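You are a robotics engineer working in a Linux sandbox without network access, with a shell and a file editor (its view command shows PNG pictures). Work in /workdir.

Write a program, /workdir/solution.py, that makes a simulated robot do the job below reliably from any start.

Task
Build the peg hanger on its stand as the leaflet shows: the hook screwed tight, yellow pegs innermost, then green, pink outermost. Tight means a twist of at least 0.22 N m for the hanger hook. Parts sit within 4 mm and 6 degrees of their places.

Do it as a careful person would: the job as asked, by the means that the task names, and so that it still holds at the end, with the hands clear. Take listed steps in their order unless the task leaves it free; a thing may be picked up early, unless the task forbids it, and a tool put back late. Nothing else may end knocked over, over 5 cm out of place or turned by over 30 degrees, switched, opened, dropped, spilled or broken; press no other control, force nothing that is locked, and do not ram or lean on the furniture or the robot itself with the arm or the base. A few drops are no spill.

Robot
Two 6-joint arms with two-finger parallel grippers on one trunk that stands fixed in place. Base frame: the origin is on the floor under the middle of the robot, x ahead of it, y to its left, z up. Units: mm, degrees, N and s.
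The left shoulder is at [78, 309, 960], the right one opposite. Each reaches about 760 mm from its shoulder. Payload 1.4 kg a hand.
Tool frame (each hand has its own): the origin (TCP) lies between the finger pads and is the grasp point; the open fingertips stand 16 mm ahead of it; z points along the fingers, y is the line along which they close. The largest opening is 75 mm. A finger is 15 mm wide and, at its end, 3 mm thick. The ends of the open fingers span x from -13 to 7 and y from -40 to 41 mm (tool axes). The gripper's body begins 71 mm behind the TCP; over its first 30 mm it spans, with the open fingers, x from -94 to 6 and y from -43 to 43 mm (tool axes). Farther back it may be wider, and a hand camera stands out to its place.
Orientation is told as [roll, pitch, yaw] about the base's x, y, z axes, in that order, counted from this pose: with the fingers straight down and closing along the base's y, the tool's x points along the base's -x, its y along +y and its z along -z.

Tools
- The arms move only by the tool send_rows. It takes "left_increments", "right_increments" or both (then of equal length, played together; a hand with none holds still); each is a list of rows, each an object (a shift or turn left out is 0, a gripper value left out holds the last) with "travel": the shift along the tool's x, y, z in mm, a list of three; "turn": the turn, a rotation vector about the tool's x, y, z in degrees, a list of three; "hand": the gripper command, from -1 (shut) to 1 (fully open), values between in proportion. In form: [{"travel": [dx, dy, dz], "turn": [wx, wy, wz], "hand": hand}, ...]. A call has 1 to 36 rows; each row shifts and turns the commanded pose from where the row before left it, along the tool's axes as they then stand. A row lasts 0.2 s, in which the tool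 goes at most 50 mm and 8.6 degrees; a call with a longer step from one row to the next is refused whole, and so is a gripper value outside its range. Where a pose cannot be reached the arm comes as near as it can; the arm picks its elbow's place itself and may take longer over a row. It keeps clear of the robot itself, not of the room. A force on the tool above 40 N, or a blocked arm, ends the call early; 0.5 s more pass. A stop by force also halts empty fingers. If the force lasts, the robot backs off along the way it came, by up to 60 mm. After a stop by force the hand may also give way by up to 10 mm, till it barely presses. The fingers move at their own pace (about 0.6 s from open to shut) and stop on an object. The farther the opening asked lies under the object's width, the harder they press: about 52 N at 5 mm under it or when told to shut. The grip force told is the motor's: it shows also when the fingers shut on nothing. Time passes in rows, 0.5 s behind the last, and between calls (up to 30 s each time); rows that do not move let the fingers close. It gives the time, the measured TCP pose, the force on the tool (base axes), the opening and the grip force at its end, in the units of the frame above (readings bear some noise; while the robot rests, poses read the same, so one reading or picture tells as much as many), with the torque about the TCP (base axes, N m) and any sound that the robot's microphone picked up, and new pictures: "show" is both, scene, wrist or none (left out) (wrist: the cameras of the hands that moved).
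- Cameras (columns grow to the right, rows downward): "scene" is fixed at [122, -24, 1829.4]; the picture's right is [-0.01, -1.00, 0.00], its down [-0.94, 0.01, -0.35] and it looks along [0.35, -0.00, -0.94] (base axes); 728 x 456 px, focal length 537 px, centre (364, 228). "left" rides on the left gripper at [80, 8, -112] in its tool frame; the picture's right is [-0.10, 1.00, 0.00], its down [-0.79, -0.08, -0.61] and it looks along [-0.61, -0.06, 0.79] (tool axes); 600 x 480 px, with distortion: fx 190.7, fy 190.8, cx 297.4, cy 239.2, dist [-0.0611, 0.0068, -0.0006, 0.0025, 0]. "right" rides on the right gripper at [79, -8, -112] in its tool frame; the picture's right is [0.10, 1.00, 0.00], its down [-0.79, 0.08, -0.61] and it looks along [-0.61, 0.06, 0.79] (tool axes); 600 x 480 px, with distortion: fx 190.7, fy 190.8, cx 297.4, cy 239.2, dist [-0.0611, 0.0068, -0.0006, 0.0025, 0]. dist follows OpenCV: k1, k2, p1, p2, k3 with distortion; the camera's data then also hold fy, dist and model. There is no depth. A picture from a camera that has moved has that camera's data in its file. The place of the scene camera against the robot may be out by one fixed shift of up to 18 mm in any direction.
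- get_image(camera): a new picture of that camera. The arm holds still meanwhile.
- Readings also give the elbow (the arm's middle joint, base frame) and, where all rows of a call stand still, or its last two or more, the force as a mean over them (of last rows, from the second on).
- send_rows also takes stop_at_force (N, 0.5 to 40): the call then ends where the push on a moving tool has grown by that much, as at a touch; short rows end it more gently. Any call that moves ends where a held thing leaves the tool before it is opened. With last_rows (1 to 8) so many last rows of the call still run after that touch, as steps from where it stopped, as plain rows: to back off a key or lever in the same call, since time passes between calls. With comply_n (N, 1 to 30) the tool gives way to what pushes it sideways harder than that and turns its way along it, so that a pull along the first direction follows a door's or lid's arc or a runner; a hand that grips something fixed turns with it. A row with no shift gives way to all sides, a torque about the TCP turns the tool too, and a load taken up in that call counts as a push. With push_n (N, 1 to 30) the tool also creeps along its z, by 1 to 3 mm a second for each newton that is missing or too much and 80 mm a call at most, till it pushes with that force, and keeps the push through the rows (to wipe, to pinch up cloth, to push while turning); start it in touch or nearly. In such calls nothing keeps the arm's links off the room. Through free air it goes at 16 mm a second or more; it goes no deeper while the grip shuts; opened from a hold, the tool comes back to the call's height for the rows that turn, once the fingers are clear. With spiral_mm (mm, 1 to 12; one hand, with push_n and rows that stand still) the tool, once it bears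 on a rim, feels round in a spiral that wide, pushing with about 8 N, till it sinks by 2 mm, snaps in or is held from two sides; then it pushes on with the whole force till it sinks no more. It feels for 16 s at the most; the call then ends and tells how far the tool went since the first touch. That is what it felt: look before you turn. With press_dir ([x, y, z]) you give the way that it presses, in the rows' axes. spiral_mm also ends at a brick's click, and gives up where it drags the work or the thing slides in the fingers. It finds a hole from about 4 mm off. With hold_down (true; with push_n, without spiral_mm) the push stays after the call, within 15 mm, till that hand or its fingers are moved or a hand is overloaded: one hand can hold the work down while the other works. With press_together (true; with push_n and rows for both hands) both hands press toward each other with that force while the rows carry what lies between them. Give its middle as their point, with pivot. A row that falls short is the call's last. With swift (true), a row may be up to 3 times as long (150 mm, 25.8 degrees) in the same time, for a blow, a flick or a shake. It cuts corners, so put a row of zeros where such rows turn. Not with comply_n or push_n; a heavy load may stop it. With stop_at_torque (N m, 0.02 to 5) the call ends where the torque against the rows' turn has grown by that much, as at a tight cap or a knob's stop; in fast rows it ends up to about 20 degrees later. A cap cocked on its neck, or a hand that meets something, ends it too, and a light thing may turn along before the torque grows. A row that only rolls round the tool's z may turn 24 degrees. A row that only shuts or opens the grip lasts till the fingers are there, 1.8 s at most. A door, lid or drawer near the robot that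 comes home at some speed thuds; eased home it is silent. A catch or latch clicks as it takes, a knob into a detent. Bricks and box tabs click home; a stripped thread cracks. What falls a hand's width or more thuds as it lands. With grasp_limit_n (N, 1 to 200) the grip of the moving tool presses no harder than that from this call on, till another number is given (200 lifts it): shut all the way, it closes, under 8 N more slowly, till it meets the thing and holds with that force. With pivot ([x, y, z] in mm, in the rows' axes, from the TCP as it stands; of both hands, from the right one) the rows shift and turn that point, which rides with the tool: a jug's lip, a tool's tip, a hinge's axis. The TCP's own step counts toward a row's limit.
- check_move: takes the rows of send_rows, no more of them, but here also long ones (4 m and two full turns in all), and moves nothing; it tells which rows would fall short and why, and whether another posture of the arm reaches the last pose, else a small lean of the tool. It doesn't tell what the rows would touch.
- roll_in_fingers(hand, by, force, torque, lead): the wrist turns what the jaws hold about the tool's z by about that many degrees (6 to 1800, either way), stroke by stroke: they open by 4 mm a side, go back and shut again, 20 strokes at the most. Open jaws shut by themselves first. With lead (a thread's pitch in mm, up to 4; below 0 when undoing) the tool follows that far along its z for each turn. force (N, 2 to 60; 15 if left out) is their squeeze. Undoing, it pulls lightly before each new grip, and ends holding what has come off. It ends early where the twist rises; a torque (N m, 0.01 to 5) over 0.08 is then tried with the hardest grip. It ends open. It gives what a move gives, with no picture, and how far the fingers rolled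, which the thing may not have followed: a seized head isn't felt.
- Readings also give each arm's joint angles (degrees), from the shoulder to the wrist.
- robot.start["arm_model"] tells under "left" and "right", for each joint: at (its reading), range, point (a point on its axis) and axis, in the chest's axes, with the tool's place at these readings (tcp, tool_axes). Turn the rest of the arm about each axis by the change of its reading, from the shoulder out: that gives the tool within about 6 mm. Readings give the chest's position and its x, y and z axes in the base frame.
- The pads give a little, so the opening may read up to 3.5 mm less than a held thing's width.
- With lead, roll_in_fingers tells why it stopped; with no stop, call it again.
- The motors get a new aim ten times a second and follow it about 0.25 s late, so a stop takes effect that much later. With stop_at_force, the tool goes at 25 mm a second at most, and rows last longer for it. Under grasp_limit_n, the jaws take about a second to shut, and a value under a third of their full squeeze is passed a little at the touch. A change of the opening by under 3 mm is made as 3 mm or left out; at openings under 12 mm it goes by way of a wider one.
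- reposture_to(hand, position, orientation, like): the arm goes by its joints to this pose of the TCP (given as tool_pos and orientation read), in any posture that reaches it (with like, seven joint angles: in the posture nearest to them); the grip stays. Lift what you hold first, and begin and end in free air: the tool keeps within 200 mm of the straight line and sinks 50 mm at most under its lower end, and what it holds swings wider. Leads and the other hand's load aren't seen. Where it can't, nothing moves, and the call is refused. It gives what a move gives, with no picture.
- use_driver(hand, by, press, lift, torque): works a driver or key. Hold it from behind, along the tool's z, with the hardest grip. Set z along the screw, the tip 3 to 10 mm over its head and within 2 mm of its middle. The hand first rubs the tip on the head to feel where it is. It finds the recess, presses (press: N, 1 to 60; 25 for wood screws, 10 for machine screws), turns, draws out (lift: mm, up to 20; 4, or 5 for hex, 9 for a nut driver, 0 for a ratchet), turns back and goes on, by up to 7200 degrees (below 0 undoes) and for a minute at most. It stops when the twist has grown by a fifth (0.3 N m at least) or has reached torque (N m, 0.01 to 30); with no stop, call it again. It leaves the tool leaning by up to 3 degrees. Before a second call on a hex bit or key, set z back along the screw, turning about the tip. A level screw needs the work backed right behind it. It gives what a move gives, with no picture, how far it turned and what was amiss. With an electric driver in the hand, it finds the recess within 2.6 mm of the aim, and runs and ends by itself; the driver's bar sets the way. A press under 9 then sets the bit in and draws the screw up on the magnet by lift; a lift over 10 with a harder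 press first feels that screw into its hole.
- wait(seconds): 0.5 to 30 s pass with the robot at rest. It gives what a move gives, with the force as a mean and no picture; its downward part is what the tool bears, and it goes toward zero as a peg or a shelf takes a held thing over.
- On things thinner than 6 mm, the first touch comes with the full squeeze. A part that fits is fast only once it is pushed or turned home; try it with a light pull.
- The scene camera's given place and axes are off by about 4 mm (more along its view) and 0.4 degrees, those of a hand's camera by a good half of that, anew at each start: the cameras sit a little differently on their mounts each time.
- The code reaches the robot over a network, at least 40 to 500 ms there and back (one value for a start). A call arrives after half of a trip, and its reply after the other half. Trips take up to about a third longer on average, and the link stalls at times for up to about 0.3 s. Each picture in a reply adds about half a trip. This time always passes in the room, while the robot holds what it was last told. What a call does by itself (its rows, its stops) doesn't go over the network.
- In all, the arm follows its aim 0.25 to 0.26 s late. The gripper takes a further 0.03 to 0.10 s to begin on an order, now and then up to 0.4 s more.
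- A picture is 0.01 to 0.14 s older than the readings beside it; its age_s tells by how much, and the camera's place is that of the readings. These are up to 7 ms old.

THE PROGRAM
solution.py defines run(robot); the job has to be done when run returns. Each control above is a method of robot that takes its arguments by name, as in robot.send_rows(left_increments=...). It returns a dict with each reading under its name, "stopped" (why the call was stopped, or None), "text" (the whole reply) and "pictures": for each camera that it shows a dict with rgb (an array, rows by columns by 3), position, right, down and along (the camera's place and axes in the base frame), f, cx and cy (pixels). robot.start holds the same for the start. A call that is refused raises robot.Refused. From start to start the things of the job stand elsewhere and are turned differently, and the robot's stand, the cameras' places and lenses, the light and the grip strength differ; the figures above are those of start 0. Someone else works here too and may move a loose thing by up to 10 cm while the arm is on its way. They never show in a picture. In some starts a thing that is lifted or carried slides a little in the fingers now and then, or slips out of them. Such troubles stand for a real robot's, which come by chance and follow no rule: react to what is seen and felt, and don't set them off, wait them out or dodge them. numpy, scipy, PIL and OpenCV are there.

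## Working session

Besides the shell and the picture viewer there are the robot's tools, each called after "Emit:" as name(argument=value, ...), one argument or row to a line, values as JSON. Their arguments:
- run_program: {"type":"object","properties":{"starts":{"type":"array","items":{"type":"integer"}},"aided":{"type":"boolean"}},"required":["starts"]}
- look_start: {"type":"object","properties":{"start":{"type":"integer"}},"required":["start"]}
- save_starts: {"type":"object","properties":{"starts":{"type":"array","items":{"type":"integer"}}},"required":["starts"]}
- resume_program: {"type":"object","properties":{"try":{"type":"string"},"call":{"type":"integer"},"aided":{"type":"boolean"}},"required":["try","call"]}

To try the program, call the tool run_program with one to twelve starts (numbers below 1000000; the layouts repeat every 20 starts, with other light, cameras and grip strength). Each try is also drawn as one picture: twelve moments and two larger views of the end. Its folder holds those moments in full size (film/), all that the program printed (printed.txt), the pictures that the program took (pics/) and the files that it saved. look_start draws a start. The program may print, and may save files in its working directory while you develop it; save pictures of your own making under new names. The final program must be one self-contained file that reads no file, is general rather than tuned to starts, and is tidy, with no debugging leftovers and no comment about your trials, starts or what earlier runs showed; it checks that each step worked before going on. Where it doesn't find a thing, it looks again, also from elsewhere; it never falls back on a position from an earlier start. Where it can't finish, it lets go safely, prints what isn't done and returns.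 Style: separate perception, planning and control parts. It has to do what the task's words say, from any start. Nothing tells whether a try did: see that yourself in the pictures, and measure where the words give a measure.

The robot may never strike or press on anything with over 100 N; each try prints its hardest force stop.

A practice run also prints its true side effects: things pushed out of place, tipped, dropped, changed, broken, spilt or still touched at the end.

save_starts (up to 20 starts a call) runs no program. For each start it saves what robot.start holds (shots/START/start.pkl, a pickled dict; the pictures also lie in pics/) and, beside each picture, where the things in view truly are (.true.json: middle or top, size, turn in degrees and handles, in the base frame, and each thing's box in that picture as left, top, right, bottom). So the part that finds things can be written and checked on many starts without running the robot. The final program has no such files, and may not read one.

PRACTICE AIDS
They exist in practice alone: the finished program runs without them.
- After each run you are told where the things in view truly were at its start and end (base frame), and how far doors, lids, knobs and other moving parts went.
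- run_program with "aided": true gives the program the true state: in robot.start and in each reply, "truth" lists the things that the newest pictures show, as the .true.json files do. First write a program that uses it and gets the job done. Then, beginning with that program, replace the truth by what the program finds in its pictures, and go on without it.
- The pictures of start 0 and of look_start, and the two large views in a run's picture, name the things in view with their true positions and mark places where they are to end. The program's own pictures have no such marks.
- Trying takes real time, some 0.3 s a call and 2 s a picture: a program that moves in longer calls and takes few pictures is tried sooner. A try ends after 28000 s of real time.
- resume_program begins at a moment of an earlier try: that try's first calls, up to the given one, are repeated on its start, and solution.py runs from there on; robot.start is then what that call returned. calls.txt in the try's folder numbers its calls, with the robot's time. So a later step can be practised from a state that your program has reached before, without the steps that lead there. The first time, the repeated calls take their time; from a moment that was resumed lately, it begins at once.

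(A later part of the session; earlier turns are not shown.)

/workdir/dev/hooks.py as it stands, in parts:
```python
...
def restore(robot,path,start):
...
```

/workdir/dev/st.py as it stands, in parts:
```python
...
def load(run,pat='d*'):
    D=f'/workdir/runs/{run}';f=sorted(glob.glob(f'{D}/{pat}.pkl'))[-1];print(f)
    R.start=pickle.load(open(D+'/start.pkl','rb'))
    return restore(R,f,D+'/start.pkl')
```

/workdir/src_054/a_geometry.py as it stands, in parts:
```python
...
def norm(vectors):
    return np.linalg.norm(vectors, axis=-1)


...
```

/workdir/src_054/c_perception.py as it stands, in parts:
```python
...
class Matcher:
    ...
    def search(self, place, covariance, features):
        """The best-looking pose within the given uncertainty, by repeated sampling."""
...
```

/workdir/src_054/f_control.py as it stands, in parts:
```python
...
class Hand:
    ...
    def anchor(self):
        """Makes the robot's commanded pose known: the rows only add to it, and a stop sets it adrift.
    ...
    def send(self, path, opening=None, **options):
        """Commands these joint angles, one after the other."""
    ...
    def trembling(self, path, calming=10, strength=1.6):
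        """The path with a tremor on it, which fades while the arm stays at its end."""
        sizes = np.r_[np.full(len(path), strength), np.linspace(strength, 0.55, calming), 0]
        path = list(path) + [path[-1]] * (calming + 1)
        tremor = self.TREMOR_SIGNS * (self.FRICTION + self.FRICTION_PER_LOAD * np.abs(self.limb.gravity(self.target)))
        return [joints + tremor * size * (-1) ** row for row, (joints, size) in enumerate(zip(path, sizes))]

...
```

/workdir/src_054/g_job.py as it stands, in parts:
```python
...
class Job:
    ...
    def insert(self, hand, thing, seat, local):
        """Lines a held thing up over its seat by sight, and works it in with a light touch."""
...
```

View /workdir/v/a.png

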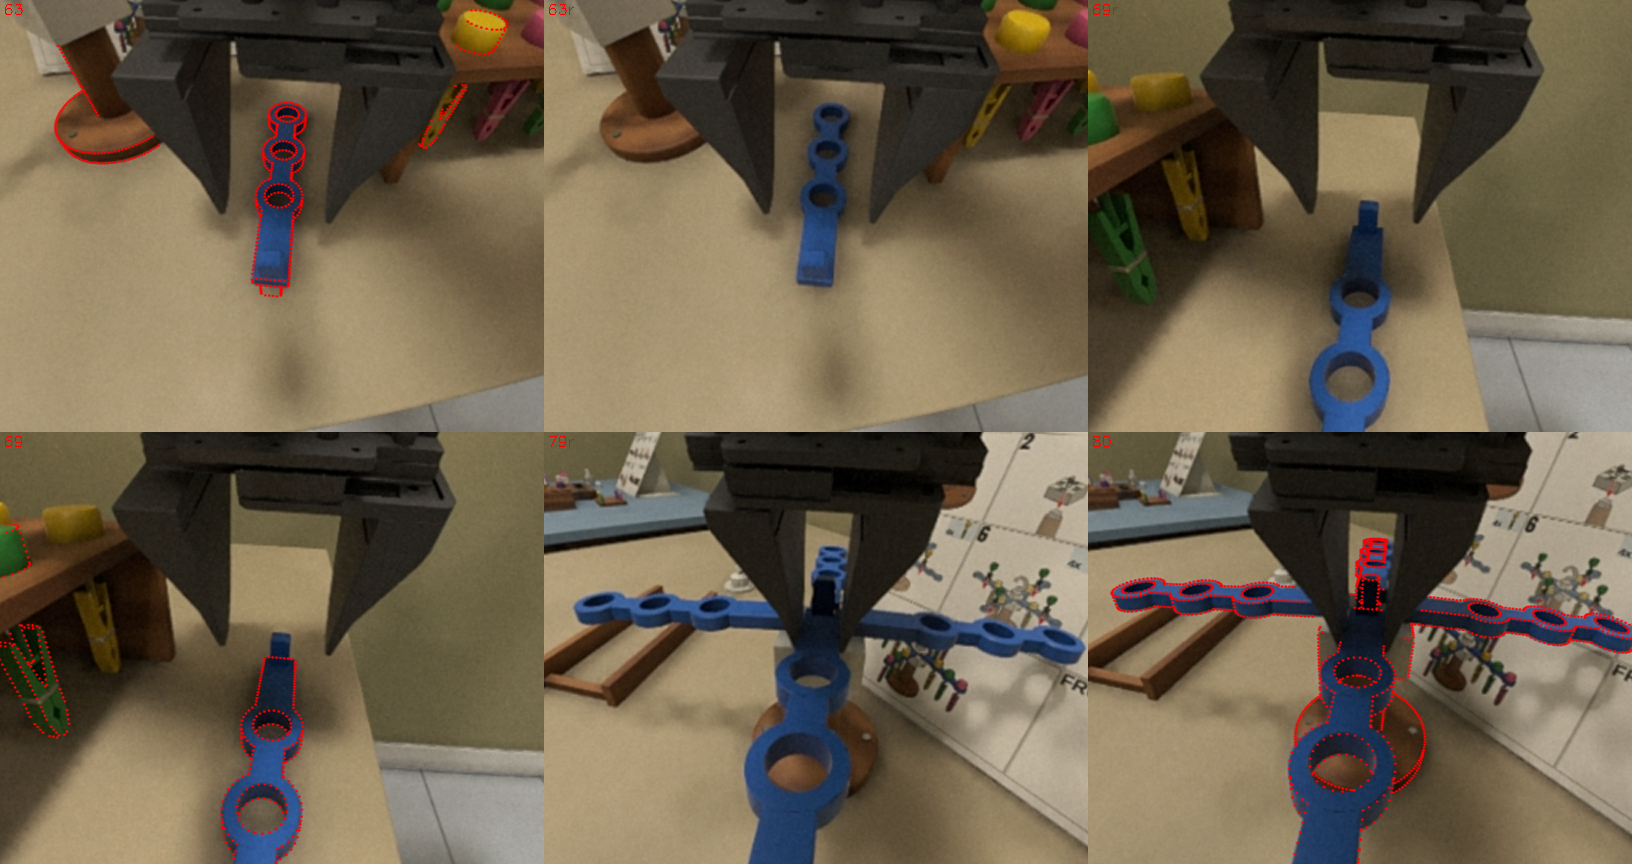

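```bash
cd /workdir && sed -n 95,392p src/c_perception.py
```

```text
        rays = np.c_[flat, np.ones(len(flat))] @ self.pose[:3, :3].T
        return self.pose[:3, 3] + rays * ((height - self.pose[2, 3]) / np.minimum(rays[:, 2], -1e-3))[:, None]

    def cells(self, points):
        """Row and column of each point."""
        pixels = np.clip(self.project(points) + 0.5, 0, self.size - 1).astype(int)
        return pixels[..., 1], pixels[..., 0]

    def edges(self):
        return Edges(self.image)

    def hue_edges(self):
        """The edges with differences of hue made stronger: a white part may be just as bright as the table."""
        return Edges(self.image + 1.7 * cv2.GaussianBlur(self.image - self.image.mean(2, keepdims=True), (0, 0), 0.75))

    def table_colours(self, usual):
        """Samples of the bare table's colour, without its deepest shadows.

        They have about the hue that is usual with this camera; in its first picture, that is the commonest light one.
        """
        grid = np.stack(np.meshgrid(*np.linspace(*TABLE_AREA, 70).T, [TABLE]), -1).reshape(-1, 3)
        colours = self.smooth[self.cells(grid[self.shows(grid)])]
        if usual is None:
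            light = colours[colours[:, 1] > 0.5 * np.percentile(colours[:, 1], 90)]
            usual = light[cKDTree(hues(light)).query_ball_point(hues(light), 0.04, return_length=True).argmax()]
        bare = colours[(np.abs(hues(colours) - hues(usual)) < 0.13).all(1) & (colours[:, 1] > 0.2 * usual[1])]
        return bare[bare[:, 1] > 0.32 * np.percentile(bare[:, 1], 90)] if len(bare) > 20 else usual[None]

    def classify(self, table):
        """Masks of the parts' colours, judged against the table's so that the light drops out."""
        red, green, blue = np.moveaxis(np.log((self.smooth + 4) / (table + 4)), 2, 0)
        reddish, bluish = red - green, blue - green
        return {"blue": (reddish < -0.11) & (bluish > 0.34),
                "pink": (reddish > 0.28) & (bluish > 0.12),
                "green": (reddish < -0.3) & (bluish < 0.05),
                "yellow": (np.abs(reddish - 0.05) < 0.2) & (bluish < -0.45 - np.maximum(reddish - 0.12, 0) * 4),
                "wood": (reddish > 0.15) & (bluish < 0.05) & (bluish > -0.65),
                "white": (np.abs(reddish + 0.03) < 0.11) & (np.abs(bluish - 0.17) < 0.115) & (green > -0.55)}


def sight_fingers(view, mount, opening):
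    """By what twist a hand's camera is off its mount, judged by the open fingertips; None if they do not show well."""
    lines = [dashes(*(ends + opening / 2 * Y) * (1, side, 1), 1.8) for ends in FINGER_OUTLINE for side in (-1, 1)]
    points, tangents = map(np.vstack, zip(*lines))

    def projected(twist, along=0):
        view.pose = nudge(mount, twist)
        return view.project(points + along * tangents)

    twist, stiffness = np.zeros(6), np.diag(MOUNT_DOUBT ** -2)
    for reach in (7, 6, 4, 3, 2, 1.5, 1.5):
        pixels = projected(twist)
        normals = unit(projected(twist, 1) - pixels)[:, ::-1] * (-1, 1)
        slopes = np.stack([((projected(twist + 0.01 * axis) - pixels) * normals).sum(1) / 0.01 for axis in np.eye(6)], 1)
        offsets, found = view.edges.seek(pixels, normals, reach)
        trusted = slopes.T * found / (1 + (offsets / (0.35 * reach)) ** 2) / 0.5 ** 2
        twist = twist + np.linalg.solve(trusted @ slopes + stiffness, trusted @ offsets - stiffness @ twist)
    LOG("fingers", view.camera, twist, np.mean(found & (np.abs(offsets) < 0.5)))
    return twist if np.mean(found & (np.abs(offsets) < 0.5)) > 0.92 else None


@dataclass
class Fit:
    """A part's pose in a picture; pull is the twist by which the guess held it back.

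    Quality is the share of its edges that agree, seen the share that is in sight, and evidence their length.
    """
    pose: np.ndarray
    pull: np.ndarray
    covariance: np.ndarray
    quality: float
    seen: float
    evidence: float

    def beats(self, other, margin):
        return self.quality > other.quality + margin + 5 / self.evidence


@dataclass
class Features:
    """What a picture should show of a part, in the part's frame: edges, points within, and points just outside.

    For each edge point, open_sides tells whether the part ends there along the normal, and against it.
    """
    points: np.ndarray
    normals: np.ndarray
    weights: np.ndarray
    open_sides: np.ndarray
    core: np.ndarray
    halo: np.ndarray
    seen: float


def octant(normals):
    return np.round(np.arctan2(normals[..., 1], normals[..., 0]) * 8 / np.pi).astype(int) % 8


def uncrowded(pixels, weights):
    """Less weight for edges that fall on the same spot of the picture, as those of a flat part seen from the side do."""
    cells = np.unique(pixels // 3 @ (1, 1000), return_inverse=True)[1]
    return weights / np.maximum(1, np.bincount(cells, weights)[cells] / 2.5)


class Matcher:
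    """Fits one part's shape to one picture, among bodies that may hide it."""

    def __init__(self, view, part, colour, screens, alike=()):
        self.view, self.part, self.body, self.mask = view, part, part.body, view.colours[colour]
        self.eye, self.screens, self.alike = view.pose[:3, 3], screens, alike
        self.pale = colour == "white" and view.camera != "scene"
        self.edges = view.hue_edges if self.pale else view.edges

    def unhidden(self, points, screens=None):
        """Which of these points are in the picture and behind no other body."""
        clear = self.view.shows(points)
        rays = points - self.eye
        for body, place, grow in self.screens if screens is None else screens:
            centre = apply(place, body.centre) - self.eye
            nearest = np.clip(rays @ centre / (rays ** 2).sum(1), 0, 1)[:, None] * rays
            near = np.flatnonzero(clear & (norm(nearest - centre) < body.radius + grow))
            if len(near):
                back = inverse(place)
                clear[near] = ~body.hides(apply(back, self.eye), apply(back, points[near]), grow)
        return clear

    def features(self, place):
        eye = apply(inverse(place), self.eye)
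        points, tangents = self.body.outline(eye)
        front = ~self.body.hides(eye, points, -0.15)
        points, tangents = points[front], tangents[front]
        clear = self.unhidden(apply(place, points))
        points, tangents = points[clear], tangents[clear]
        pixels = self.view.project(apply(place, points))
        run = self.view.project(apply(place, points + 0.1 * tangents)) - pixels
        weights = uncrowded(pixels, np.minimum(2, norm(run) * 10 * self.body.step / 3))
        core = self.body.core[self.unhidden(apply(place, self.body.core))]
        aside = unit(np.cross(points - eye, tangents)) * (norm(points - eye) * 3.5 / self.view.focal[0])[:, None]
        beyond = eye + 8 * (np.vstack([points + aside, points - aside]) - eye)
        outside = ~self.body.hides(eye, beyond, 0.7)
        beyond = RANDOM.permutation(beyond[outside])[:100]
        halo = eye + (beyond[self.unhidden(apply(place, beyond), self.alike)] - eye) / 8
        return Features(points, unit(run)[:, ::-1] * (-1, 1), weights, outside.reshape(2, -1), core, halo, clear.mean())

    def coloured(self, points):
        """The share of these points that show the part's colour."""
        return self.mask[self.view.cells(points)].sum(-1) / max(1, points.shape[-2])

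    def search(self, place, covariance, features):
        """The best-looking pose within the given uncertainty, by repeated sampling."""
        weights = features.weights
        some = RANDOM.choice(len(weights), min(len(weights), 90), replace=False, p=weights / weights.sum())
        direction = octant(features.normals[some])
        root = np.linalg.cholesky(covariance)
        blur = self.blur(place, covariance)
        draws = np.vstack([np.zeros(6), RANDOM.normal(size=(int(np.clip(150 * blur, 200, 2500)), 6))])
        for shrink in (0.4, 0.25, 0.15, 0.1, 0.06, 0.03):
            cap = np.clip(1.5 * blur * shrink, 2.5, 8)
            twists = draws @ root.T
            turns, origins = (rot(twists[:, 3:]) @ place[:3, :3]).transpose(0, 2, 1), place[:3, 3] + twists[:, None, :3]
            gaps = self.edges.distance[(direction, *self.view.cells(features.points[some] @ turns + origins))]
            cost = (np.minimum(gaps, cap).mean(1) / cap + 0.004 * (draws ** 2).sum(1)
                    + 0.5 * self.coloured(features.halo[:30] @ turns + origins)
                    - 0.5 * self.coloured(features.core[:24] @ turns + origins))
            best = draws[np.argsort(cost)[:15]]
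            draws = np.vstack([best, np.repeat(best, 20, 0) + 1.3 * shrink * RANDOM.normal(size=(300, 6))])
        return nudge(place, root @ best[0])

    def slopes(self, place, points):
        """Pixels of these points, and how they move with a twist of the part."""
        pixels = self.view.project(apply(place, points))
        moved = [self.view.project(apply(nudge(place, 0.01 * axis), points)) for axis in np.eye(6)]
        return pixels, np.stack([(other - pixels) / 0.01 for other in moved], -1)

    def blur(self, place, covariance):
        """The uncertainty in pixels."""
        slopes = self.slopes(place, self.body.core[:12])[1]
        return np.sqrt(np.einsum("nij,jk,nik->n", slopes, covariance, slopes).mean())

    def fit(self, guess, covariance):
        """The pose near a guess at which the edges agree best; None if too little is in sight."""
        place, features = guess, self.features(guess)
        covariance = covariance + 1e-4 * np.eye(6)
        if features.weights.sum() > 8 and self.blur(guess, covariance) > 1:
            place = self.search(guess, covariance, features)
            features = self.features(place)
        points, normals, weights = features.points, features.normals, features.weights
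        if weights.sum() <= (8 if features.seen > 0.2 else 25):
            return None
        stiffness = np.linalg.inv(covariance)
        for reach in (2.5, 2, 1.5, 1.5):
            pixels, slopes = self.slopes(place, points)
            offsets, found = self.edges.seek(pixels, normals, reach)
            slopes = np.einsum("ni,nij->nj", normals, slopes)
            step, drift = np.zeros(6), between(guess, place)
            for _ in range(4):
                trust = weights * found / (1 + ((offsets - slopes @ step) / (0.35 * reach)) ** 2) / 0.5 ** 2
                information = slopes.T @ (slopes * trust[:, None])
                step = np.linalg.solve(information + stiffness, slopes.T @ (trust * offsets) - stiffness @ drift)
            place = nudge(place, step)
        on_edge = self.edges.distance[(octant(normals), *self.view.cells(apply(place, points)))] < 1.5
        quality = np.average(on_edge & found & (np.abs(offsets - slopes @ step) < 0.9),
                             weights=weights * np.where(features.open_sides.any(0), 1, 0.35))
        if len(features.core) > 3:
            quality *= min(1, self.shade(place) + self.coloured(apply(place, features.core)))
        if len(features.halo) > 8:
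            quality *= min(1, 1.2 - self.coloured(apply(place, features.halo)))
        scatter = np.linalg.inv(information + 1e-3 * np.eye(6))
        swelling = scatter @ slopes.T @ (trust * (np.array([OUTLINE_DOUBT, -OUTLINE_DOUBT]) @ features.open_sides))
        doubt = scatter + np.outer(swelling, swelling) + self.shape_doubt(place)
        return Fit(place, scatter @ stiffness @ between(guess, place), doubt, quality, features.seen, weights.sum())

    def shade(self, place):
        """How much a lack of the part's colour is forgiven: white turns grey in the shadow of a hand."""
        return np.interp(norm(place[:3, 3] - self.eye), (250, 350), (0.92, 0.75)) if self.pale else 0.5

    def unexplained(self, place, other):
        """The share of the part's points that, in the other pose, show its colour where this pose leaves the picture bare."""
        core = apply(other, self.body.core)
        core = core[self.unhidden(core)]
        bare = self.unhidden(self.eye + 8 * (core - self.eye), [(self.body, place, 1), *self.alike])
        return self.coloured(core[bare]) * bare.sum() / max(1, len(core))

    def better(self, fit, rival, margin):
        """The fit, unless a rival clearly agrees better with the edges and the colour."""
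        if rival is None or not rival.beats(fit, margin):
            return fit
        lost = self.unexplained(rival.pose, fit.pose) - self.unexplained(fit.pose, rival.pose)
        return rival if rival.beats(fit, margin + lost) else fit

    def unmistaken(self, fit):
        """The fit, or a clearly better one in a pose that looks much like it."""
        for place in [fit.pose @ other for other in self.part.lookalikes] if fit.quality < 0.8 else ():
            other = self.fit(place, self.leeway(place))
            if other and other.seen > 0.5 and other.evidence > 0.7 * fit.evidence and other.beats(fit, 0.04):
                fit = other
        return fit

    def contrast(self, place):
        """How sharply the picture changes across the part's edges if it has this pose."""
        features = self.features(place)
        pixels, aside = self.view.project(apply(place, features.points)), 0.7 * features.normals
        sides = cv2.remap(self.view.smooth, np.float32([pixels + aside, pixels - aside]), None, cv2.INTER_LINEAR)
        return np.average(np.sqrt(norm(sides[0] - sides[1])), weights=features.weights)

    def shape_doubt(self, place):
        """Covariance that stays however many edges agree, as shading and shape shift them all alike."""
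        ray = apply(place, self.body.centre) - self.eye
        pixel = norm(ray) / self.view.focal[0]
        sideways, turn = 0.12 + 0.2 * pixel, 0.002 + 0.3 * pixel / self.body.radius
        sigma = np.array([sideways, sideways, sideways + 0.7 * turn * norm(ray)] + [turn / RAD] * 3)
        root = carried(-place[:3, :3] @ self.body.centre) @ turned(facing(ray)) * sigma
        return root @ root.T

    def hunt(self, rests, slack, claimed, area, tries):
        """Fits of the part, about as it may rest, wherever its colour shows outside the claimed bodies; best first."""
        mask = cv2.morphologyEx(self.mask.astype(np.uint8), cv2.MORPH_OPEN, np.ones((2, 2)))
        pixels = np.argwhere(mask)[:, ::-1]
        guesses, scores = [], []
        for rest in rests if len(pixels) else ():
            middle = apply(rest, self.body.core).mean(0)
            spots = self.view.on_level(RANDOM.permutation(pixels)[:20000], TABLE + middle[2])
            spots = spots[((spots[:, :2] > area[0]) & (spots[:, :2] < area[1])).all(1)]
            spots = spots[np.unique((spots[:, :2] // (self.body.radius / 9)), axis=0, return_index=True)[1]]
            spots = spots[self.unhidden(spots) & self.unhidden(2 * spots - self.eye, claimed)]
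            spots = RANDOM.permutation(spots)[:500]
            for base in self.part.stances(shifted(rest, -middle), np.clip(800 / self.body.radius, 8, 20)) if len(spots) else ():
                scores.append(self.rough_scores(base, spots))
                guesses += [(base, spot) for spot in spots]
        fits, tried = [], []
        for index in np.argsort(-np.concatenate(scores))[:3000] if scores else ():
            guess = shifted(*guesses[index])
            marks = apply(guess, self.body.core[:8])
            if all(norm(marks - other).mean() > 0.35 * self.body.radius for other in tried):
                tried.append(marks)
                fits.append(self.fit(guess, self.leeway(guess) + np.diag(slack ** 2)))
                if len(tried) == tries:
                    break
        return sorted(map(self.unmistaken, filter(None, fits)), key=lambda fit: -fit.quality * min(1, 0.5 + fit.seen))

    def leeway(self, guess):
        """Covariance of a guess that comes from a hunt."""
        scatter = RESTING * spread(self.body.radius / 9 + 2, 7) + spread(0.012 * norm(guess[:3, 3] - self.eye), 1)
        return np.diag(scatter ** 2)

    def rough_scores(self, base, spots):
        """How well colour and edges agree if the part, turned as base, lay at each of these spots."""
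        eye = apply(inverse(shifted(base, np.median(spots, axis=0))), self.eye)
        points, tangents = self.body.outline(eye)
        some = RANDOM.permutation(len(points))[:140]
        some = some[~self.body.hides(eye, points[some], -0.15)]
        points = apply(base, points[some]) + spots[:, None]
        run = self.view.project(points + tangents[some] @ base[:3, :3].T) - self.view.project(points)
        direction = octant(run[..., ::-1] * (-1, 1))
        cap = np.maximum(3, self.view.focal[0] * self.body.radius / 6 / norm(spots - self.eye))[:, None]
        gaps = np.minimum(self.edges.distance[(direction, *self.view.cells(points))] / cap, 1).mean(1)
        return self.coloured(apply(base, self.body.core) + spots[:, None]) - gaps
```

```bash
cd /workdir && sed -n 149,176p runs/054_start199/log.txt | cut -c1-220; grep -n "DUMP d0171" runs/054_start188/log.txt; awk '/DUMP d01[3-9]/{f=1} f' runs/054_start188/log.txt | grep -v "^   see" | cut -c1-200 | sed -n 1,75p
```

```text
[257] PLAN blue arm left -5.12 29.80 [486.52 252.04 776.67] [480.   -80.   759.77] False [ 0.33 -0.19 -0.93]
[264]   miss left [ 1.16  0.03  0.91 -0.06  0.01 -0.01] [ 0.16 -0.27  0.39] [ -2.67  28.76 108.75  24.63  65.5  -48.94]
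   see #41 | stand 0.91/0.2/14 0.1 X0 | arm 0.76/1.0/203 1.4 X1 | arm 0.80/0.9/217 0.7 X2 | hook 0.87/1.0/169 1.1 X2
[264] pick [  8.16  -8.06 -37.53  -0.     0.01  -0.04] [-0.16  0.02 -0.01 -0.01 -0.    0.01]
[269]   miss left [ 1.81 -0.19  0.62 -0.   -0.06  0.01] [ 0.56 -0.25  0.69] [ -1.46  34.18 109.21  18.23  65.87 -47.71]
   see #42 | stand - | arm 0.73/1.0/208 0.6 X4 | arm 0.81/0.8/218 0.3 X0 | hook 0.81/1.0/186 1.0 X5
[269] pick [ 2.02 -1.42 -4.35  0.03 -0.06 -0.15] [-0.25  0.02 -0.01  0.    0.06  0.02]
[273]   miss left [ 0.61 -0.27 -1.25  0.1   0.04 -0.11] [ 1.11 -0.29  0.84] [ -1.44  34.92 109.37  17.38  65.89 -47.72]
   see #43 | stand - | arm 0.75/1.0/208 0.9 X2 | arm 0.82/0.8/222 0.6 X2 | hook 0.83/1.0/188 0.6 X3
[273] pick [ 1.06  0.09 -0.74  0.15  0.07 -0.13] [-0.31  0.07 -0.01  0.01  0.1   0.02]
[276] shut 28.80 29.80
   see #44 | stand 0.94/0.3/28 0.3 X2 | arm 0.88/0.9/196 0.8 X0
[279] grip [-0.36 -0.04  0.52 -0.4  -0.47 -0.44]
[289] TEXT left ['stopped in row 28 (left hand): the held thing left the tool; the commanded pose is now the measured one'] [3.0, -1.9, 0.0] [-0.03, 0.01, -0.01] [452.8, -62.3, 811.8] [460.65 282.58 823.23]
[289] SETBACK stopped in row 28 (left hand): the held thing left the tool; the commanded pose is now the measured one
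[289] DUMP d0111_put_the_arms_into_the_hub_4 call 111 real 284 cpu 43
[289] FIND ['blue arm']
[302]   miss left [ 0.46 -0.18  0.1   0.08 -0.06 -0.1 ] [-0.  0.  0.] [-55.   5.  95.  80.  90.   0.]
   see #45 | arm 0.06/0.9/149 1.8 X2 | arm 0.10/1.0/153 2.5 X8
[302] FOUND blue arm [ 443.99 -121.75  760.54] [-0.03  0.01  1.  ] -14.00 
[302] PLAN blue arm right -1.70 19.70 [ 443.99 -121.75  760.54] [596.69  59.69 862.34] True [ 0.47  0.44 -0.76]
[314]   miss right [ 0.39  3.81 -0.16  0.19 -0.12  0.1 ] [-0.09 -0.03  0.59] [ 40.28  22.76 126.54   5.58 120.6   45.58]
   see #46 | stand 0.83/0.8/104 1.7 X1 | arm 0.68/1.0/161 10.9 X2 | peg 0.76/0.7/81 0.3 X2 | peg -
[314] pick [ 16.54  -1.59 -48.01   0.52  -1.15   0.14] [  2.79  -1.84 -10.79   0.32  -0.83   0.1 ]
[314] SETBACK the blue arm has moved
[314] DUMP d0117_put_the_arms_into_the_hub_5 call 117 real 306 cpu 49
[318] PLAN blue arm left -5.32 29.80 [408.74 189.12 776.73] [400.     0.   759.77] False [ 0.15  0.15 -0.98]
[327]   miss right [ 0.3   2.25  0.18 -0.3  -0.09  0.1 ] [-0.12  0.19  0.7 ] [-55.   5.  95.  80.  90.   0.]
230:[462] DUMP d0171_put_the_arms_into_the_hub_5 call 171 real 408 cpu 55
[462] DUMP d0171_put_the_arms_into_the_hub_5 call 171 real 408 cpu 55
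[466] PLAN blue arm right -6.77 19.90 [598.8   66.42 896.73] [400.   -80.   759.77] False [ 0.16  0.65 -0.74]
[477]   miss right [-22.18 -16.53 -25.66  -5.52   5.86  -1.91] [0.02 0.15 0.13] [ 14.65  23.8  130.71   2.04  53.89 -58.93]
[477] SETBACK the arm did not get there
[477] DUMP d0173_put_the_arms_into_the_hub_6 call 173 real 425 cpu 59
[477] PLAN blue arm right -6.77 19.90 [416.9  -75.26 822.98] [ 440.   -120.    759.77] False [ 0.65 -0.16 -0.74]
[487]   miss right [-22.78 -13.02 -23.05  -2.98   6.34   1.11] [0.03 0.2  0.19] [ 42.48  24.83 129.29  -0.07 123.82  43.24]
[487] SETBACK the arm did not get there
[487] DUMP d0175_put_the_arms_into_the_hub_7 call 175 real 435 cpu 61
[498]   miss right [-13.92   4.69 -10.85   1.37   3.06  -0.37] [0. 0. 0.] [-27.56  16.46 126.69   6.79  90.74  -6.54]
[498] SETBACK the arm did not get there
[498] DUMP d0177_put_the_arms_into_the_hub_8 call 177 real 447 cpu 64
[504]   miss right [-12.32   5.19 -10.65   1.37   3.06  -0.27] [0. 0. 0.] [-27.56  16.46 126.69   6.79  90.74  -6.54]
[504] SETBACK the arm did not get there
[504] DUMP d0179_put_the_arms_into_the_hub_9 call 179 real 452 cpu 65
[509]   miss right [-13.42   5.69 -10.45   1.52   3.21  -0.12] [0. 0. 0.] [-27.56  16.46 126.69   6.79  90.74  -6.54]
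[509] SETBACK the arm did not get there
[509] DUMP d0181_put_the_arms_into_the_hub_10 call 181 real 457 cpu 67
[515]   miss right [-13.52   5.79  -9.95   1.51   3.43  -0.07] [0. 0. 0.] [-27.56  16.46 126.69   6.79  90.74  -6.54]
[515] SETBACK the arm did not get there
[515] DUMP d0183_put_the_arms_into_the_hub_11 call 183 real 462 cpu 68
[520]   miss right [-13.32   5.99  -9.95   1.48   3.34  -0.07] [0. 0. 0.] [-27.56  16.46 126.69   6.79  90.74  -6.54]
[520] SETBACK the arm did not get there
[520] DUMP d0185_put_the_arms_into_the_hub_12 call 185 real 467 cpu 69
[526]   miss right [-13.32   5.89 -10.15   1.44   3.24  -0.07] [0. 0. 0.] [-27.56  16.46 126.69   6.79  90.74  -6.54]
[526] SETBACK the arm did not get there
[526] DUMP d0187_put_the_arms_into_the_hub_13 call 187 real 472 cpu 71
[531]   miss right [-13.22   5.79 -10.35   1.49   3.12  -0.12] [0. 0. 0.] [-27.56  16.46 126.69   6.79  90.74  -6.54]
[531] SETBACK the arm did not get there
[531] DUMP d0189_put_the_arms_into_the_hub_14 call 189 real 479 cpu 72
[536]   miss right [-13.02   6.09 -10.35   1.53   3.    -0.17] [0. 0. 0.] [-27.56  16.46 126.69   6.79  90.74  -6.54]
[536] SETBACK the arm did not get there
[536] DUMP d0191_put_the_arms_into_the_hub_15 call 191 real 482 cpu 73
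[542]   miss right [-12.82   6.69 -10.05   1.57   3.09   0.03] [0. 0. 0.] [-27.56  16.46 126.69   6.79  90.74  -6.54]
[542] SETBACK the arm did not get there
[542] DUMP d0193_put_the_arms_into_the_hub_16 call 193 real 487 cpu 74
[547]   miss right [-12.62   6.29  -9.95   1.57   3.09  -0.07] [0. 0. 0.] [-27.56  16.46 126.69   6.79  90.74  -6.54]
[547] SETBACK the arm did not get there
[547] DUMP d0195_put_the_arms_into_the_hub_17 call 195 real 495 cpu 76
[553]   miss right [-12.52   5.59 -10.05   1.53   3.    -0.17] [0. 0. 0.] [-27.56  16.46 126.69   6.79  90.74  -6.54]
[553] SETBACK the arm did not get there
[553] DUMP d0197_put_the_arms_into_the_hub_18 call 197 real 499 cpu 77
[558]   miss right [-12.52   5.69  -9.85   1.49   3.12  -0.02] [0. 0. 0.] [-27.56  16.46 126.69   6.79  90.74  -6.54]
[558] SETBACK the arm did not get there
[558] DUMP d0199_put_the_arms_into_the_hub_19 call 199 real 503 cpu 78
[564]   miss right [-12.22   5.49  -9.85   1.45   3.03  -0.12] [0. 0. 0.] [-27.56  16.46 126.69   6.79  90.74  -6.54]
[564] SETBACK the arm did not get there
[564] DUMP d0201_put_the_arms_into_the_hub_20 call 201 real 511 cpu 80
[569]   miss right [-12.72   6.09  -9.95   1.58   2.87  -0.02] [0. 0. 0.] [-27.56  16.46 126.69   6.79  90.74  -6.54]
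[569] SETBACK the arm did not get there
[569] DUMP d0203_put_the_arms_into_the_hub_21 call 203 real 516 cpu 81
[574]   miss right [-12.22   5.89  -9.85   1.58   2.87  -0.12] [0. 0. 0.] [-27.56  16.46 126.69   6.79  90.74  -6.54]
[574] SETBACK the arm did not get there
[574] DUMP d0205_put_the_arms_into_the_hub_22 call 205 real 519 cpu 82
[579]   miss right [-12.22   5.99  -9.75   1.46   3.02  -0.02] [0. 0. 0.] [-27.56  16.46 126.69   6.79  90.74  -6.54]
[579] SETBACK the arm did not get there
[579] DUMP d0207_put_the_arms_into_the_hub_23 call 207 real 522 cpu 83
[584]   miss right [-12.52   5.69  -9.65   1.53   3.    -0.17] [0. 0. 0.] [-27.56  16.46 126.69   6.79  90.74  -6.54]
[584] SETBACK the arm did not get there
[584] DUMP d0209_put_the_arms_into_the_hub_24 call 209 real 527 cpu 84
[590]   miss right [-12.62   5.39  -9.65   1.5    2.9   -0.07] [0. 0. 0.] [-27.56  16.46 126.69   6.79  90.74  -6.54]
[590] SETBACK the arm did not get there
[590] DUMP d0211_put_the_arms_into_the_hub_25 call 211 real 531 cpu 86
[595]   miss right [-12.62   5.79  -9.55   1.53   3.    -0.07] [0. 0. 0.] [-27.56  16.46 126.69   6.79  90.74  -6.54]
[595] SETBACK the arm did not get there
[595] DUMP d0213_put_the_arms_into_the_hub_26 call 213 real 535 cpu 87
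[600]   miss right [-12.92   6.09  -9.55   1.42   2.93  -0.02] [0. 0. 0.] [-27.56  16.46 126.69   6.79  90.74  -6.54]
[600] SETBACK the arm did not get there
[600] DUMP d0215_put_the_arms_into_the_hub_27 call 215 real 539 cpu 88
[606]   miss right [-12.42   5.59  -9.55   1.42   2.93  -0.02] [0. 0. 0.] [-27.56  16.46 126.69   6.79  90.74  -6.54]
[606] SETBACK the arm did not get there
[606] DUMP d0217_put_the_arms_into_the_hub_28 call 217 real 543 cpu 89
[611]   miss right [-12.12   4.69  -9.45   1.5    2.9   -0.17] [0. 0. 0.] [-27.56  16.46 126.69   6.79  90.74  -6.54]
[611] SETBACK the arm did not get there
[611] DUMP d0219_put_the_arms_into_the_hub_29 call 219 real 547 cpu 91
```

```bash
cd /workdir && ls runs/054_start188 | grep -v "^v[0-9]\|^d0" ; sed -n 165,182p runs/054_start188/calls.txt | cut -c1-400; sed -n 196,232p runs/054_start188/log.txt | cut -c1-220; grep -n "class Linkage" -A75 src/a_geometry.py
```

```text
calls.txt
film
film.png
log.txt
pics
printed.txt
solution.py
start.pkl
165 450.4 s send_rows
166 453.7 s send_rows
167 454.0 s get_image
168 458.1 s send_rows
169 458.5 s get_image
170 461.8 s send_rows
171 462.2 s get_image
172 466.0 s send_rows
173 476.6 s send_rows
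174 479.9 s reposture_to
175 486.8 s send_rows
176 490.6 s reposture_to
177 498.3 s send_rows
178 500.6 s reposture_to
179 503.8 s send_rows
180 506.2 s reposture_to
181 509.3 s send_rows
182 511.7 s reposture_to
[400] hover [ 0.09 -0.52 27.23] [-0.08  0.31 -0.27]
   see #58 | stand 0.83/0.3/132 1.9 X10 | hub 0.88/0.8/193 0.5 X1 | arm 0.86/0.8/371 0.4 X2 | arm 0.85/0.9/372 0.3 X3 | arm 0.68/0.6/49 0.2 X1
[404] sink 0 [ 4.25  0.15 17.17] [ 0.71 -0.17  2.08] [ 0.12 -0.11  0.1  -0.02 -0.04 -0.09]
   see #59 | stand 0.84/0.3/133 1.1 X7 | hub 0.87/0.8/187 0.2 X0 | arm 0.88/0.8/373 0.8 X1 | arm 0.83/0.9/364 1.4 X3 | arm 0.85/0.6/47 0.2 X1
[408] sink 0 [ 3.91  0.17 17.37] [ 0.7  -0.24  2.15] [-0.04 -0.07  0.19 -0.   -0.09 -0.01]
   see #60 | stand 0.87/0.3/134 1.1 X9 | hub 0.89/0.8/192 0.5 X1 | arm 0.87/0.8/375 0.9 X1 | arm 0.86/0.9/395 1.1 X2 | arm 0.64/0.4/50 1.4 X2
[412] sink 1 [ 4.16  0.02 17.39] [ 0.8  -0.43 -1.79] [ 0.05  0.05 -0.07 -0.18 -0.01 -0.06]
[417]   miss right [ 0.83  0.36  1.47  0.32 -0.54  0.19] [0.67 1.68 3.04] [ 30.67  46.05  74.21  11.82  79.22 -15.55]
   see #61 | stand 0.85/0.3/120 1.1 X7 | hub 0.82/0.8/187 0.6 X1 | arm 0.84/0.9/392 0.5 X1 | arm 0.82/0.9/377 0.2 X1 | arm 0.72/0.6/63 0.1 X1
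[417] hover [-0.85 -0.18 25.69] [-0.26  0.52 -0.57]
   see #62 | stand 0.84/0.3/129 1.3 X7 | hub 0.89/0.8/188 0.4 X1 | arm 0.89/0.8/375 0.7 X1 | arm 0.87/0.9/370 0.4 X0 | arm 0.85/0.5/51 0.4 X1
[421] sink 0 [ 2.65  0.13 18.22] [ 0.54 -0.36  0.27] [ 0.15 -0.24  0.09  0.07 -0.   -0.21]
   see #63 | stand 0.87/0.3/131 1.1 X5 | hub 0.87/0.8/191 0.3 X0 | arm 0.89/0.8/372 0.4 X0 | arm 0.84/0.9/370 0.4 X0 | arm 0.85/0.6/58 1.4 X2
[425] sink 0 [ 2.6   0.56 18.38] [ 0.77 -0.47  0.28] [ 0.16 -0.25  0.02  0.05  0.02 -0.25]
   see #64 | stand 0.85/0.3/131 1.0 X6 | hub 0.84/0.8/192 0.5 X1 | arm 0.88/0.8/375 0.2 X1 | arm 0.88/0.9/378 0.2 X0 | arm 0.64/0.6/48 0.3 X1
[428] sink 1 [ 4.66  0.08 16.96] [ 0.62 -0.21  0.62] [ 0.71 -0.76 -0.1  -0.07  0.01 -0.71]
[433]   miss right [-0.07  1.24  1.31  0.31 -0.26  0.35] [0.83 1.67 3.23] [ 30.69  45.96  74.38  11.66  79.49 -15.26]
   see #65 | stand 0.87/0.3/119 1.0 X2 | hub 0.79/0.8/189 0.5 X1 | arm 0.87/0.9/392 0.8 X1 | arm 0.82/0.9/377 0.5 X3 | arm 0.75/0.6/63 0.2 X2
[433] hover [-0.7  -1.23 25.68] [-0.22  0.47 -0.75]
   see #66 | stand 0.86/0.3/133 1.1 X4 | hub 0.87/0.7/184 0.2 X0 | arm 0.87/0.8/379 0.2 X0 | arm 0.82/0.9/348 0.7 X2 | arm 0.83/0.6/49 0.2 X1
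[438] sink 0 [ 3.27  0.85 18.11] [ 0.72 -0.4   3.76] [-0.29  0.22  0.01  0.06  0.05  0.26]
   see #67 | stand 0.87/0.3/132 0.5 X3 | hub 0.86/0.8/189 0.3 X0 | arm 0.86/0.8/369 0.4 X1 | arm 0.84/0.9/346 1.3 X3 | arm 0.80/0.6/49 0.4 X1
[441] sink 0 [ 4.31  1.11 17.44] [ 0.83 -0.55  4.01] [-0.2   0.26 -0.09 -0.02  0.05  0.19]
   see #68 | stand 0.87/0.4/132 1.1 X4 | hub 0.88/0.8/188 0.5 X1 | arm 0.88/0.9/386 1.0 X1 | arm 0.83/0.9/382 0.7 X2 | arm 0.77/0.4/43 0.2 X2
[446] sink 1 [ 0.63 -1.99 19.34] [ 0.62 -0.43 -3.4 ] [ 0.52 -0.35 -0.44 -0.18  0.18 -0.38]
[450]   miss right [-0.45  2.06  1.26  0.33 -0.34  0.21] [0.77 1.87 3.36] [ 30.71  46.08  74.14  11.92  79.48 -15.5 ]
[454]   miss right [ 1.45  0.76  1.16  0.13 -0.61  0.14] [0.64 2.24 3.48] [ 30.71  46.08  74.14  11.92  79.48 -15.5 ]
   see #69 | stand 0.83/0.3/122 0.6 X4 | hub 0.85/0.8/187 0.6 X1 | arm 0.83/0.9/391 0.4 X0 | arm 0.83/0.9/372 0.6 X2 | arm 0.81/0.6/58 0.2 X1
[454] hover [-1.31 -0.28 25.72] [-0.26  0.71 -0.73]
   see #70 | stand 0.85/0.3/130 0.8 X3 | hub 0.88/0.8/192 0.3 X0 | arm 0.89/0.8/372 0.2 X0 | arm 0.83/0.9/376 0.2 X0 | arm 0.53/0.6/56 0.6 X1
[458] sink 0 [ 4.69  0.63 16.84] [ 0.35 -0.19 -0.01] [-0.09  0.16 -0.05 -0.01  0.06  0.11]
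   see #71 | stand 0.85/0.3/133 0.6 X2 | hub 0.83/0.8/192 0.4 X1 | arm 0.89/0.8/372 0.4 X0 | arm 0.87/0.9/380 0.2 X0 | arm 0.60/0.6/50 0.4 X2
[462] sink 0 [ 5.09  0.33 16.52] [ 0.44 -0.23 -0.13] [-0.33  0.33  0.1   0.07 -0.    0.25]
[462] SETBACK the blue arm does not go in
[462] DUMP d0171_put_the_arms_into_the_hub_5 call 171 real 408 cpu 55
[466] PLAN blue arm right -6.77 19.90 [598.8   66.42 896.73] [400.   -80.   759.77] False [ 0.16  0.65 -0.74]
[477]   miss right [-22.18 -16.53 -25.66  -5.52   5.86  -1.91] [0.02 0.15 0.13] [ 14.65  23.8  130.71   2.04  53.89 -58.93]
252:class Linkage:
253-    """Kinematics of one arm: a swivel, three parallel hinges and a two-axis wrist."""
254-    JOINTS = [0, 1, 3, 4, 5, 6]
255-    SQUARE = np.array([0.0, 0, 90, 0, 90, 0])
256-    STRAIGHT_ELBOW = 28.0
257-
258-    def __init__(self, model, chest):
259-        self.limits = np.array(model["range"], float)[self.JOINTS]
260-        self.limits[2, 0] = self.STRAIGHT_ELBOW
261-        self.zero = np.array(model["at"])[self.JOINTS]
262-        self.points = np.array(model["point"])[self.JOINTS] + chest
263-        self.axes = unit(np.array(model["axis"])[self.JOINTS])
264-        self.tool = pose(nearest_rotation(np.array(model["tool_axes"]).T), np.array(model["tcp"]) + chest)
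265-        tool, self.points, axes = self.chain(self.SQUARE)
266-        self.zero, self.axes, self.tool = self.SQUARE, axes.round(), pose(tool[:3, :3].round(), tool[:3, 3])
267-        self.points[:, 1] = self.tool[1, 3] = self.points[:, 1].mean()
268-        self.points[4, 2] = self.points[5, 2] = self.points[3, 2]
269-        self.points[2, 0] = self.points[1, 0]
270-        self.base = self.points[0]
271-        self.signs = (self.axes * [-Z, Y, Y, Y, Z, -X]).sum(1)
272-
273-    def chain(self, joints):
274-        """The tool's pose, and a point on and the direction of each joint's axis."""
275-        motion, points, axes = np.eye(4), [], []
276-        for point, axis, turn in zip(self.points, self.axes, rot(self.axes * (joints - self.zero)[:, None])):
277-            points.append(apply(motion, point))
278-            axes.append(motion[:3, :3] @ axis)
279-            motion = motion @ pose(turn, point - turn @ point)
280-        return motion @ self.tool, np.array(points), np.array(axes)
281-
282-    def forward(self, joints):
283-        return self.chain(joints)[0]
284-
285-    def jacobian(self, joints):
286-        tool, points, axes = self.chain(joints)
287-        return np.vstack([np.cross(axes, tool[:3, 3] - points).T * RAD, axes.T])
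288-
289-    def backward(self, tools):
290-        """Joint angles for one pose or many; beyond reach, the elbow's angle runs on below straight."""
291-        base, shoulder, elbow, hinge, wrist, _ = self.points
292-        rotation = tools[..., :3, :3] @ self.tool[:3, :3].T
293-        centre = tools[..., :3, 3] + rotation @ (wrist - self.tool[:3, 3]) - base
294-        swivel = np.arctan2(centre[..., 1], centre[..., 0])
295-        cos, sin = np.cos(swivel)[..., None], np.sin(swivel)[..., None]
296-        radial = cos * rotation[..., 0, :] + sin * rotation[..., 1, :]
297-        sideways = cos * rotation[..., 1, :] - sin * rotation[..., 0, :]
298-        pitch = np.arctan2(-rotation[..., 2, 0], radial[..., 0])
299-        link = wrist[0] - hinge[0]
300-        out = norm(centre[..., :2]) - link * np.cos(pitch) - (shoulder - base)[0]
301-        up = centre[..., 2] + link * np.sin(pitch) - (shoulder - base)[2]
302-        upper, fore = norm(elbow - shoulder), norm(hinge - elbow)
303-        cosine = (out ** 2 + up ** 2 - upper ** 2 - fore ** 2) / (2 * upper * fore)
304-        bend = np.arccos(np.clip(cosine, -1, 1))
305-        raised = np.arctan2(out, up) - np.arctan2(fore * np.sin(bend), upper + fore * np.cos(bend))
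306-        folded = bend + np.arcsin((hinge - elbow)[2] / fore) - np.maximum(cosine - 1, 0)
307-        angles = np.stack([-swivel, raised, folded, (pitch - raised - folded + 1.5 * np.pi) % (2 * np.pi) - np.pi,
308-                           np.arccos(np.clip(-sideways[..., 0], -1, 1)),
309-                           np.arctan2(sideways[..., 2], sideways[..., 1])], -1) / RAD
310-        return self.SQUARE + self.signs * (angles - self.SQUARE)
311-
312-    def within(self, joints, margin):
313-        return np.clip(joints, self.limits[:, 0] + margin, self.limits[:, 1] - margin)
314-
315-    def room(self, joints):
316-        """Degrees left to the nearest joint limit."""
317-        return np.minimum(joints - self.limits[:, 0], self.limits[:, 1] - joints).min(-1)
```

```bash
cd /workdir && python3 - <<'E'
import pickle,numpy as np
for r in ('054_start188','054_start199'):
    s=pickle.load(open(f'runs/{r}/start.pkl','rb'))
    print(r,s['arm_model']['right']['range'])
E
cat > /tmp/el.py <<'E'
import re,glob,numpy as np
rows=[]
for f in sorted(glob.glob('/workdir/runs/0[345]*/log.txt')):
    for l in open(f):
        m=re.search(r'miss (\w+) \[(.*?)\] \[(.*?)\] \[(.*?)\]',l)
        if m:
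            miss=np.array(m[2].split(),float);j=np.array(m[4].split(),float)
            if j[2]>120: rows.append((f.split('/')[-2],m[1],j[2],np.linalg.norm(miss[:3]),np.linalg.norm(miss[3:]),j[3]))
import collections
d=collections.defaultdict(list)
for r in rows:d[r[0],r[1]].append(r[2:])
print(len(rows),len(d))
for lo in range(120,136,2):
    s=[r for r in rows if lo<=r[2]<lo+2 and '188' not in r[0]]
    if s:print(lo,len(s),np.percentile([r[3] for r in s],[50,90,100]).round(1),np.percentile([r[4] for r in s],[50,90,100]).round(1))
for k,v in d.items():
    b=[np.round(x,1).tolist() for x in v if x[2]>1.2]
    if b:print(k,b[:4])
E
python3 /tmp/el.py
```

```text
054_start188 [[-148.0, 173.0], [-88.0, 118.0], [0.0, 0.0], [2.0, 175.0], [-88.0, 88.0], [2.0, 178.0], [-118.0, 118.0]]
054_start199 [[-148.0, 173.0], [-88.0, 118.0], [0.0, 0.0], [2.0, 175.0], [-88.0, 88.0], [2.0, 178.0], [-118.0, 118.0]]
1335 197
120 284 [2.1 4.1 7.2] [0.3 0.7 1.3]
122 503 [ 1.9  4.4 10.9] [0.3 0.6 1.3]
124 205 [2.3 5.6 9.6] [0.4 0.8 1.2]
126 127 [2.3 4.  6.2] [0.3 0.7 1.1]
128 49 [1.6 3.1 4.9] [0.3 0.6 0.8]
130 54 [1.7 3.2 5.9] [0.3 0.6 0.7]
132 55 [1.7 2.6 4.9] [0.3 0.5 0.6]
134 9 [2.1 5.2 6. ] [0.4 0.5 0.5]
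('033_start122', 'right') [[124.6, 7.8, 1.2, 32.6], [122.8, 10.9, 1.3, 13.2]]
('045_start141', 'right') [[121.6, 3.9, 1.3, 15.1]]
('054_start188', 'right') [[130.7, 37.7, 8.3, 2.0], [129.3, 34.9, 7.1, -0.1], [126.7, 18.3, 3.4, 6.8], [126.7, 17.1, 3.4, 6.8]]
```

```bash
cd /workdir && cat > solution.py <<'E'
import sys;sys.path.insert(0,'/workdir/dev')
import hooks
from hooks import *
def run(robot):
    J=restore(robot,'/workdir/runs/054_start188/d0177_put_the_arms_into_the_hub_8.pkl','/workdir/runs/054_start188/start.pkl')
    print(robot.start['text'])
    h=J.hands['right']
    h.anchor()
    for e in (115,120,123,126,129,120):
        j=np.array([-27.56,16.46,e,6.79,90.74,-6.54]);h.target=j
        h.send(h.trembling([j],7))
        r=h.reply
        print(e,r['right_joint angles'],r['right_ft_force'],r['right_torque'],r['right_tool_pos'],r['stopped'])
        if e==129:
            print(r['text']);robot.get_image(camera='scene');robot.get_image(camera='left')
E
```

```text
(no output)
```

Emit:
resume_program(
  try="054_start188",
  call=177,
)

```text
start 188: the program ran to its end; ended at 517 s after 9 calls; force stops 0; side effects: sock arm1 is still touched; picture: runs/055_start188/film.png
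truly, at the start (base frame, mm): hanger hub middle [698.0, 226.0, 765.0], turned -108.0 degrees; hanger arm middle [379.0, 240.0, 761.0], turned -67.0 degrees; hanger arm middle [425.0, 260.0, 761.0], turned -67.0 degrees; hanger arm middle [471.0, 279.0, 761.0], turned -67.0 degrees; hanger arm middle [517.0, 299.0, 761.0], turned -67.0 degrees; hanging peg middle [510.0, -369.0, 797.0], turned -90.0 degrees; hanging peg middle [460.0, -231.0, 797.0], turned -90.0 degrees; hanging peg middle [460.0, -369.0, 797.0], turned -90.0 degrees; hanging peg middle [560.0, -369.0, 797.0], turned -90.0 degrees; hanging peg middle [460.0, -323.0, 797.0], turned -90.0 degrees; hanging peg middle [510.0, -277.0, 797.0], turned -90.0 degrees; hanging peg middle [560.0, -231.0, 797.0], turned -90.0 degrees; hanging peg middle [510.0, -231.0, 797.0], turned -90.0 degrees; hanging peg middle [560.0, -277.0, 797.0], turned -90.0 degrees; hanging peg middle [560.0, -323.0, 797.0], turned -90.0 degrees; hanging peg middle [460.0, -277.0, 797.0], turned -90.0 degrees
truly, at the end (base frame, mm): hanger hub middle [535.0, 0.0, 850.0], turned -135.0 degrees; hanger arm middle [379.0, 240.0, 761.0], turned -67.0 degrees; hanger arm middle [458.0, -515.0, 809.0], turned -28.0 degrees; hanger arm middle [473.0, 62.0, 846.0], turned 135.0 degrees; hanger arm middle [597.0, -62.0, 846.0], turned -45.0 degrees; hanging peg middle [510.0, -370.0, 797.0], turned -104.0 degrees; hanging peg middle [460.0, -231.0, 797.0], turned -90.0 degrees; hanging peg middle [460.0, -369.0, 797.0], turned -90.0 degrees; hanging peg middle [560.0, -369.0, 797.0], turned -91.0 degrees; hanging peg middle [460.0, -323.0, 797.0], turned -90.0 degrees; hanging peg middle [510.0, -278.0, 797.0], turned -100.0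 degrees; hanging peg middle [560.0, -231.0, 797.0], turned -90.0 degrees; hanging peg middle [510.0, -231.0, 797.0], turned -88.0 degrees; hanging peg middle [560.0, -277.0, 797.0], turned -90.0 degrees; hanging peg middle [560.0, -323.0, 797.0], turned -90.0 degrees; hanging peg middle [460.0, -277.0, 797.0], turned -90.0 degrees
time: 498.3
left_tool_pos: [206.5, 506.1, 999.3]
left_orientation: [-0.1, 0.1, 55.0]
left_ft_force: [-0.9, 0.6, 0.5]
left_torque: [0.02, 0.01, 0.02]
left_gripper_width: 58.8
left_grasp_force: 0.1
left_joint angles: [-54.7, 5.5, 0.0, 94.4, 80.1, 89.9, 0.2]
left_elbow: [86.0, 337.0, 1223.0]
right_tool_pos: [400.6, -483.1, 834.0]
right_orientation: [-4.8, -33.1, -19.5]
right_ft_force: [-0.3, 0.4, 1.7]
right_torque: [-0.07, -0.17, 0.02]
right_gripper_width: 18.9
right_grasp_force: 60.0
right_joint angles: [-27.3, 15.8, 0.0, 125.9, 4.9, 90.6, -6.5]
right_elbow: [142.0, -341.9, 1214.0]
right joints allow a turn about the tool's z of: [130.0, -110.0]
chest position: [-0.1, 0.1, 960.1]
chest axes: [[1.0, 0.0, 0.0], [0.0, 1.0, 0.0], [0.0, 0.0, 1.0]]
115 [-27.5, 16.5, 0.0, 115.4, 7.0, 90.7, -6.6] [-0.3, 1.1, -1.2] [0.0, 0.01, 0.01] [449.4, -510.7, 884.9] None
120 [-27.4, 16.6, 0.0, 120.1, 6.9, 90.8, -6.3] [0.5, 0.8, -0.2] [0.01, 0.03, 0.04] [424.9, -497.1, 856.9] None
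123 [-27.5, 16.6, 0.0, 123.2, 7.0, 90.8, -6.4] [0.0, 0.4, 0.0] [-0.02, -0.01, 0.04] [406.7, -488.1, 839.5] None
126 [-27.5, 15.9, 0.0, 125.4, 5.6, 90.8, -6.5] [-0.2, -0.2, 1.7] [-0.06, -0.17, 0.02] [399.9, -484.8, 834.9] None
129 [-27.3, 15.2, 0.0, 127.6, 3.2, 90.9, -6.5] [0.8, -0.1, 3.6] [-0.14, -0.32, 0.06] [396.6, -482.7, 832.3] None
time: 512.8
left_tool_pos: [206.5, 506.1, 999.3]
left_orientation: [-0.1, 0.1, 55.0]
left_ft_force: [0.3, -0.2, -0.6]
left_torque: [-0.01, -0.03, 0.0]
left_gripper_width: 58.8
left_grasp_force: 0.0
left_joint angles: [-54.7, 5.5, 0.0, 94.4, 80.1, 89.9, 0.2]
left_elbow: [86.0, 337.0, 1223.0]
right_tool_pos: [396.6, -482.7, 832.3]
right_orientation: [-5.3, -33.7, -19.6]
right_ft_force: [0.8, -0.1, 3.6]
right_torque: [-0.14, -0.32, 0.06]
right_gripper_width: 18.9
right_grasp_force: 60.0
right_joint angles: [-27.3, 15.2, 0.0, 127.6, 3.2, 90.9, -6.5]
right_elbow: [139.1, -341.1, 1215.0]
right joints allow a turn about the tool's z of: [130.0, -110.0]
chest position: [-0.2, 0.2, 960.1]
chest axes: [[1.0, 0.0, 0.0001], [0.0, 1.0, -0.0001], [-0.0001, 0.0001, 1.0]]
120 [-27.6, 16.7, 0.0, 120.2, 6.9, 90.6, -6.5] [0.6, -0.7, -0.3] [0.0, 0.0, 0.0] [423.1, -497.9, 855.0] None
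```

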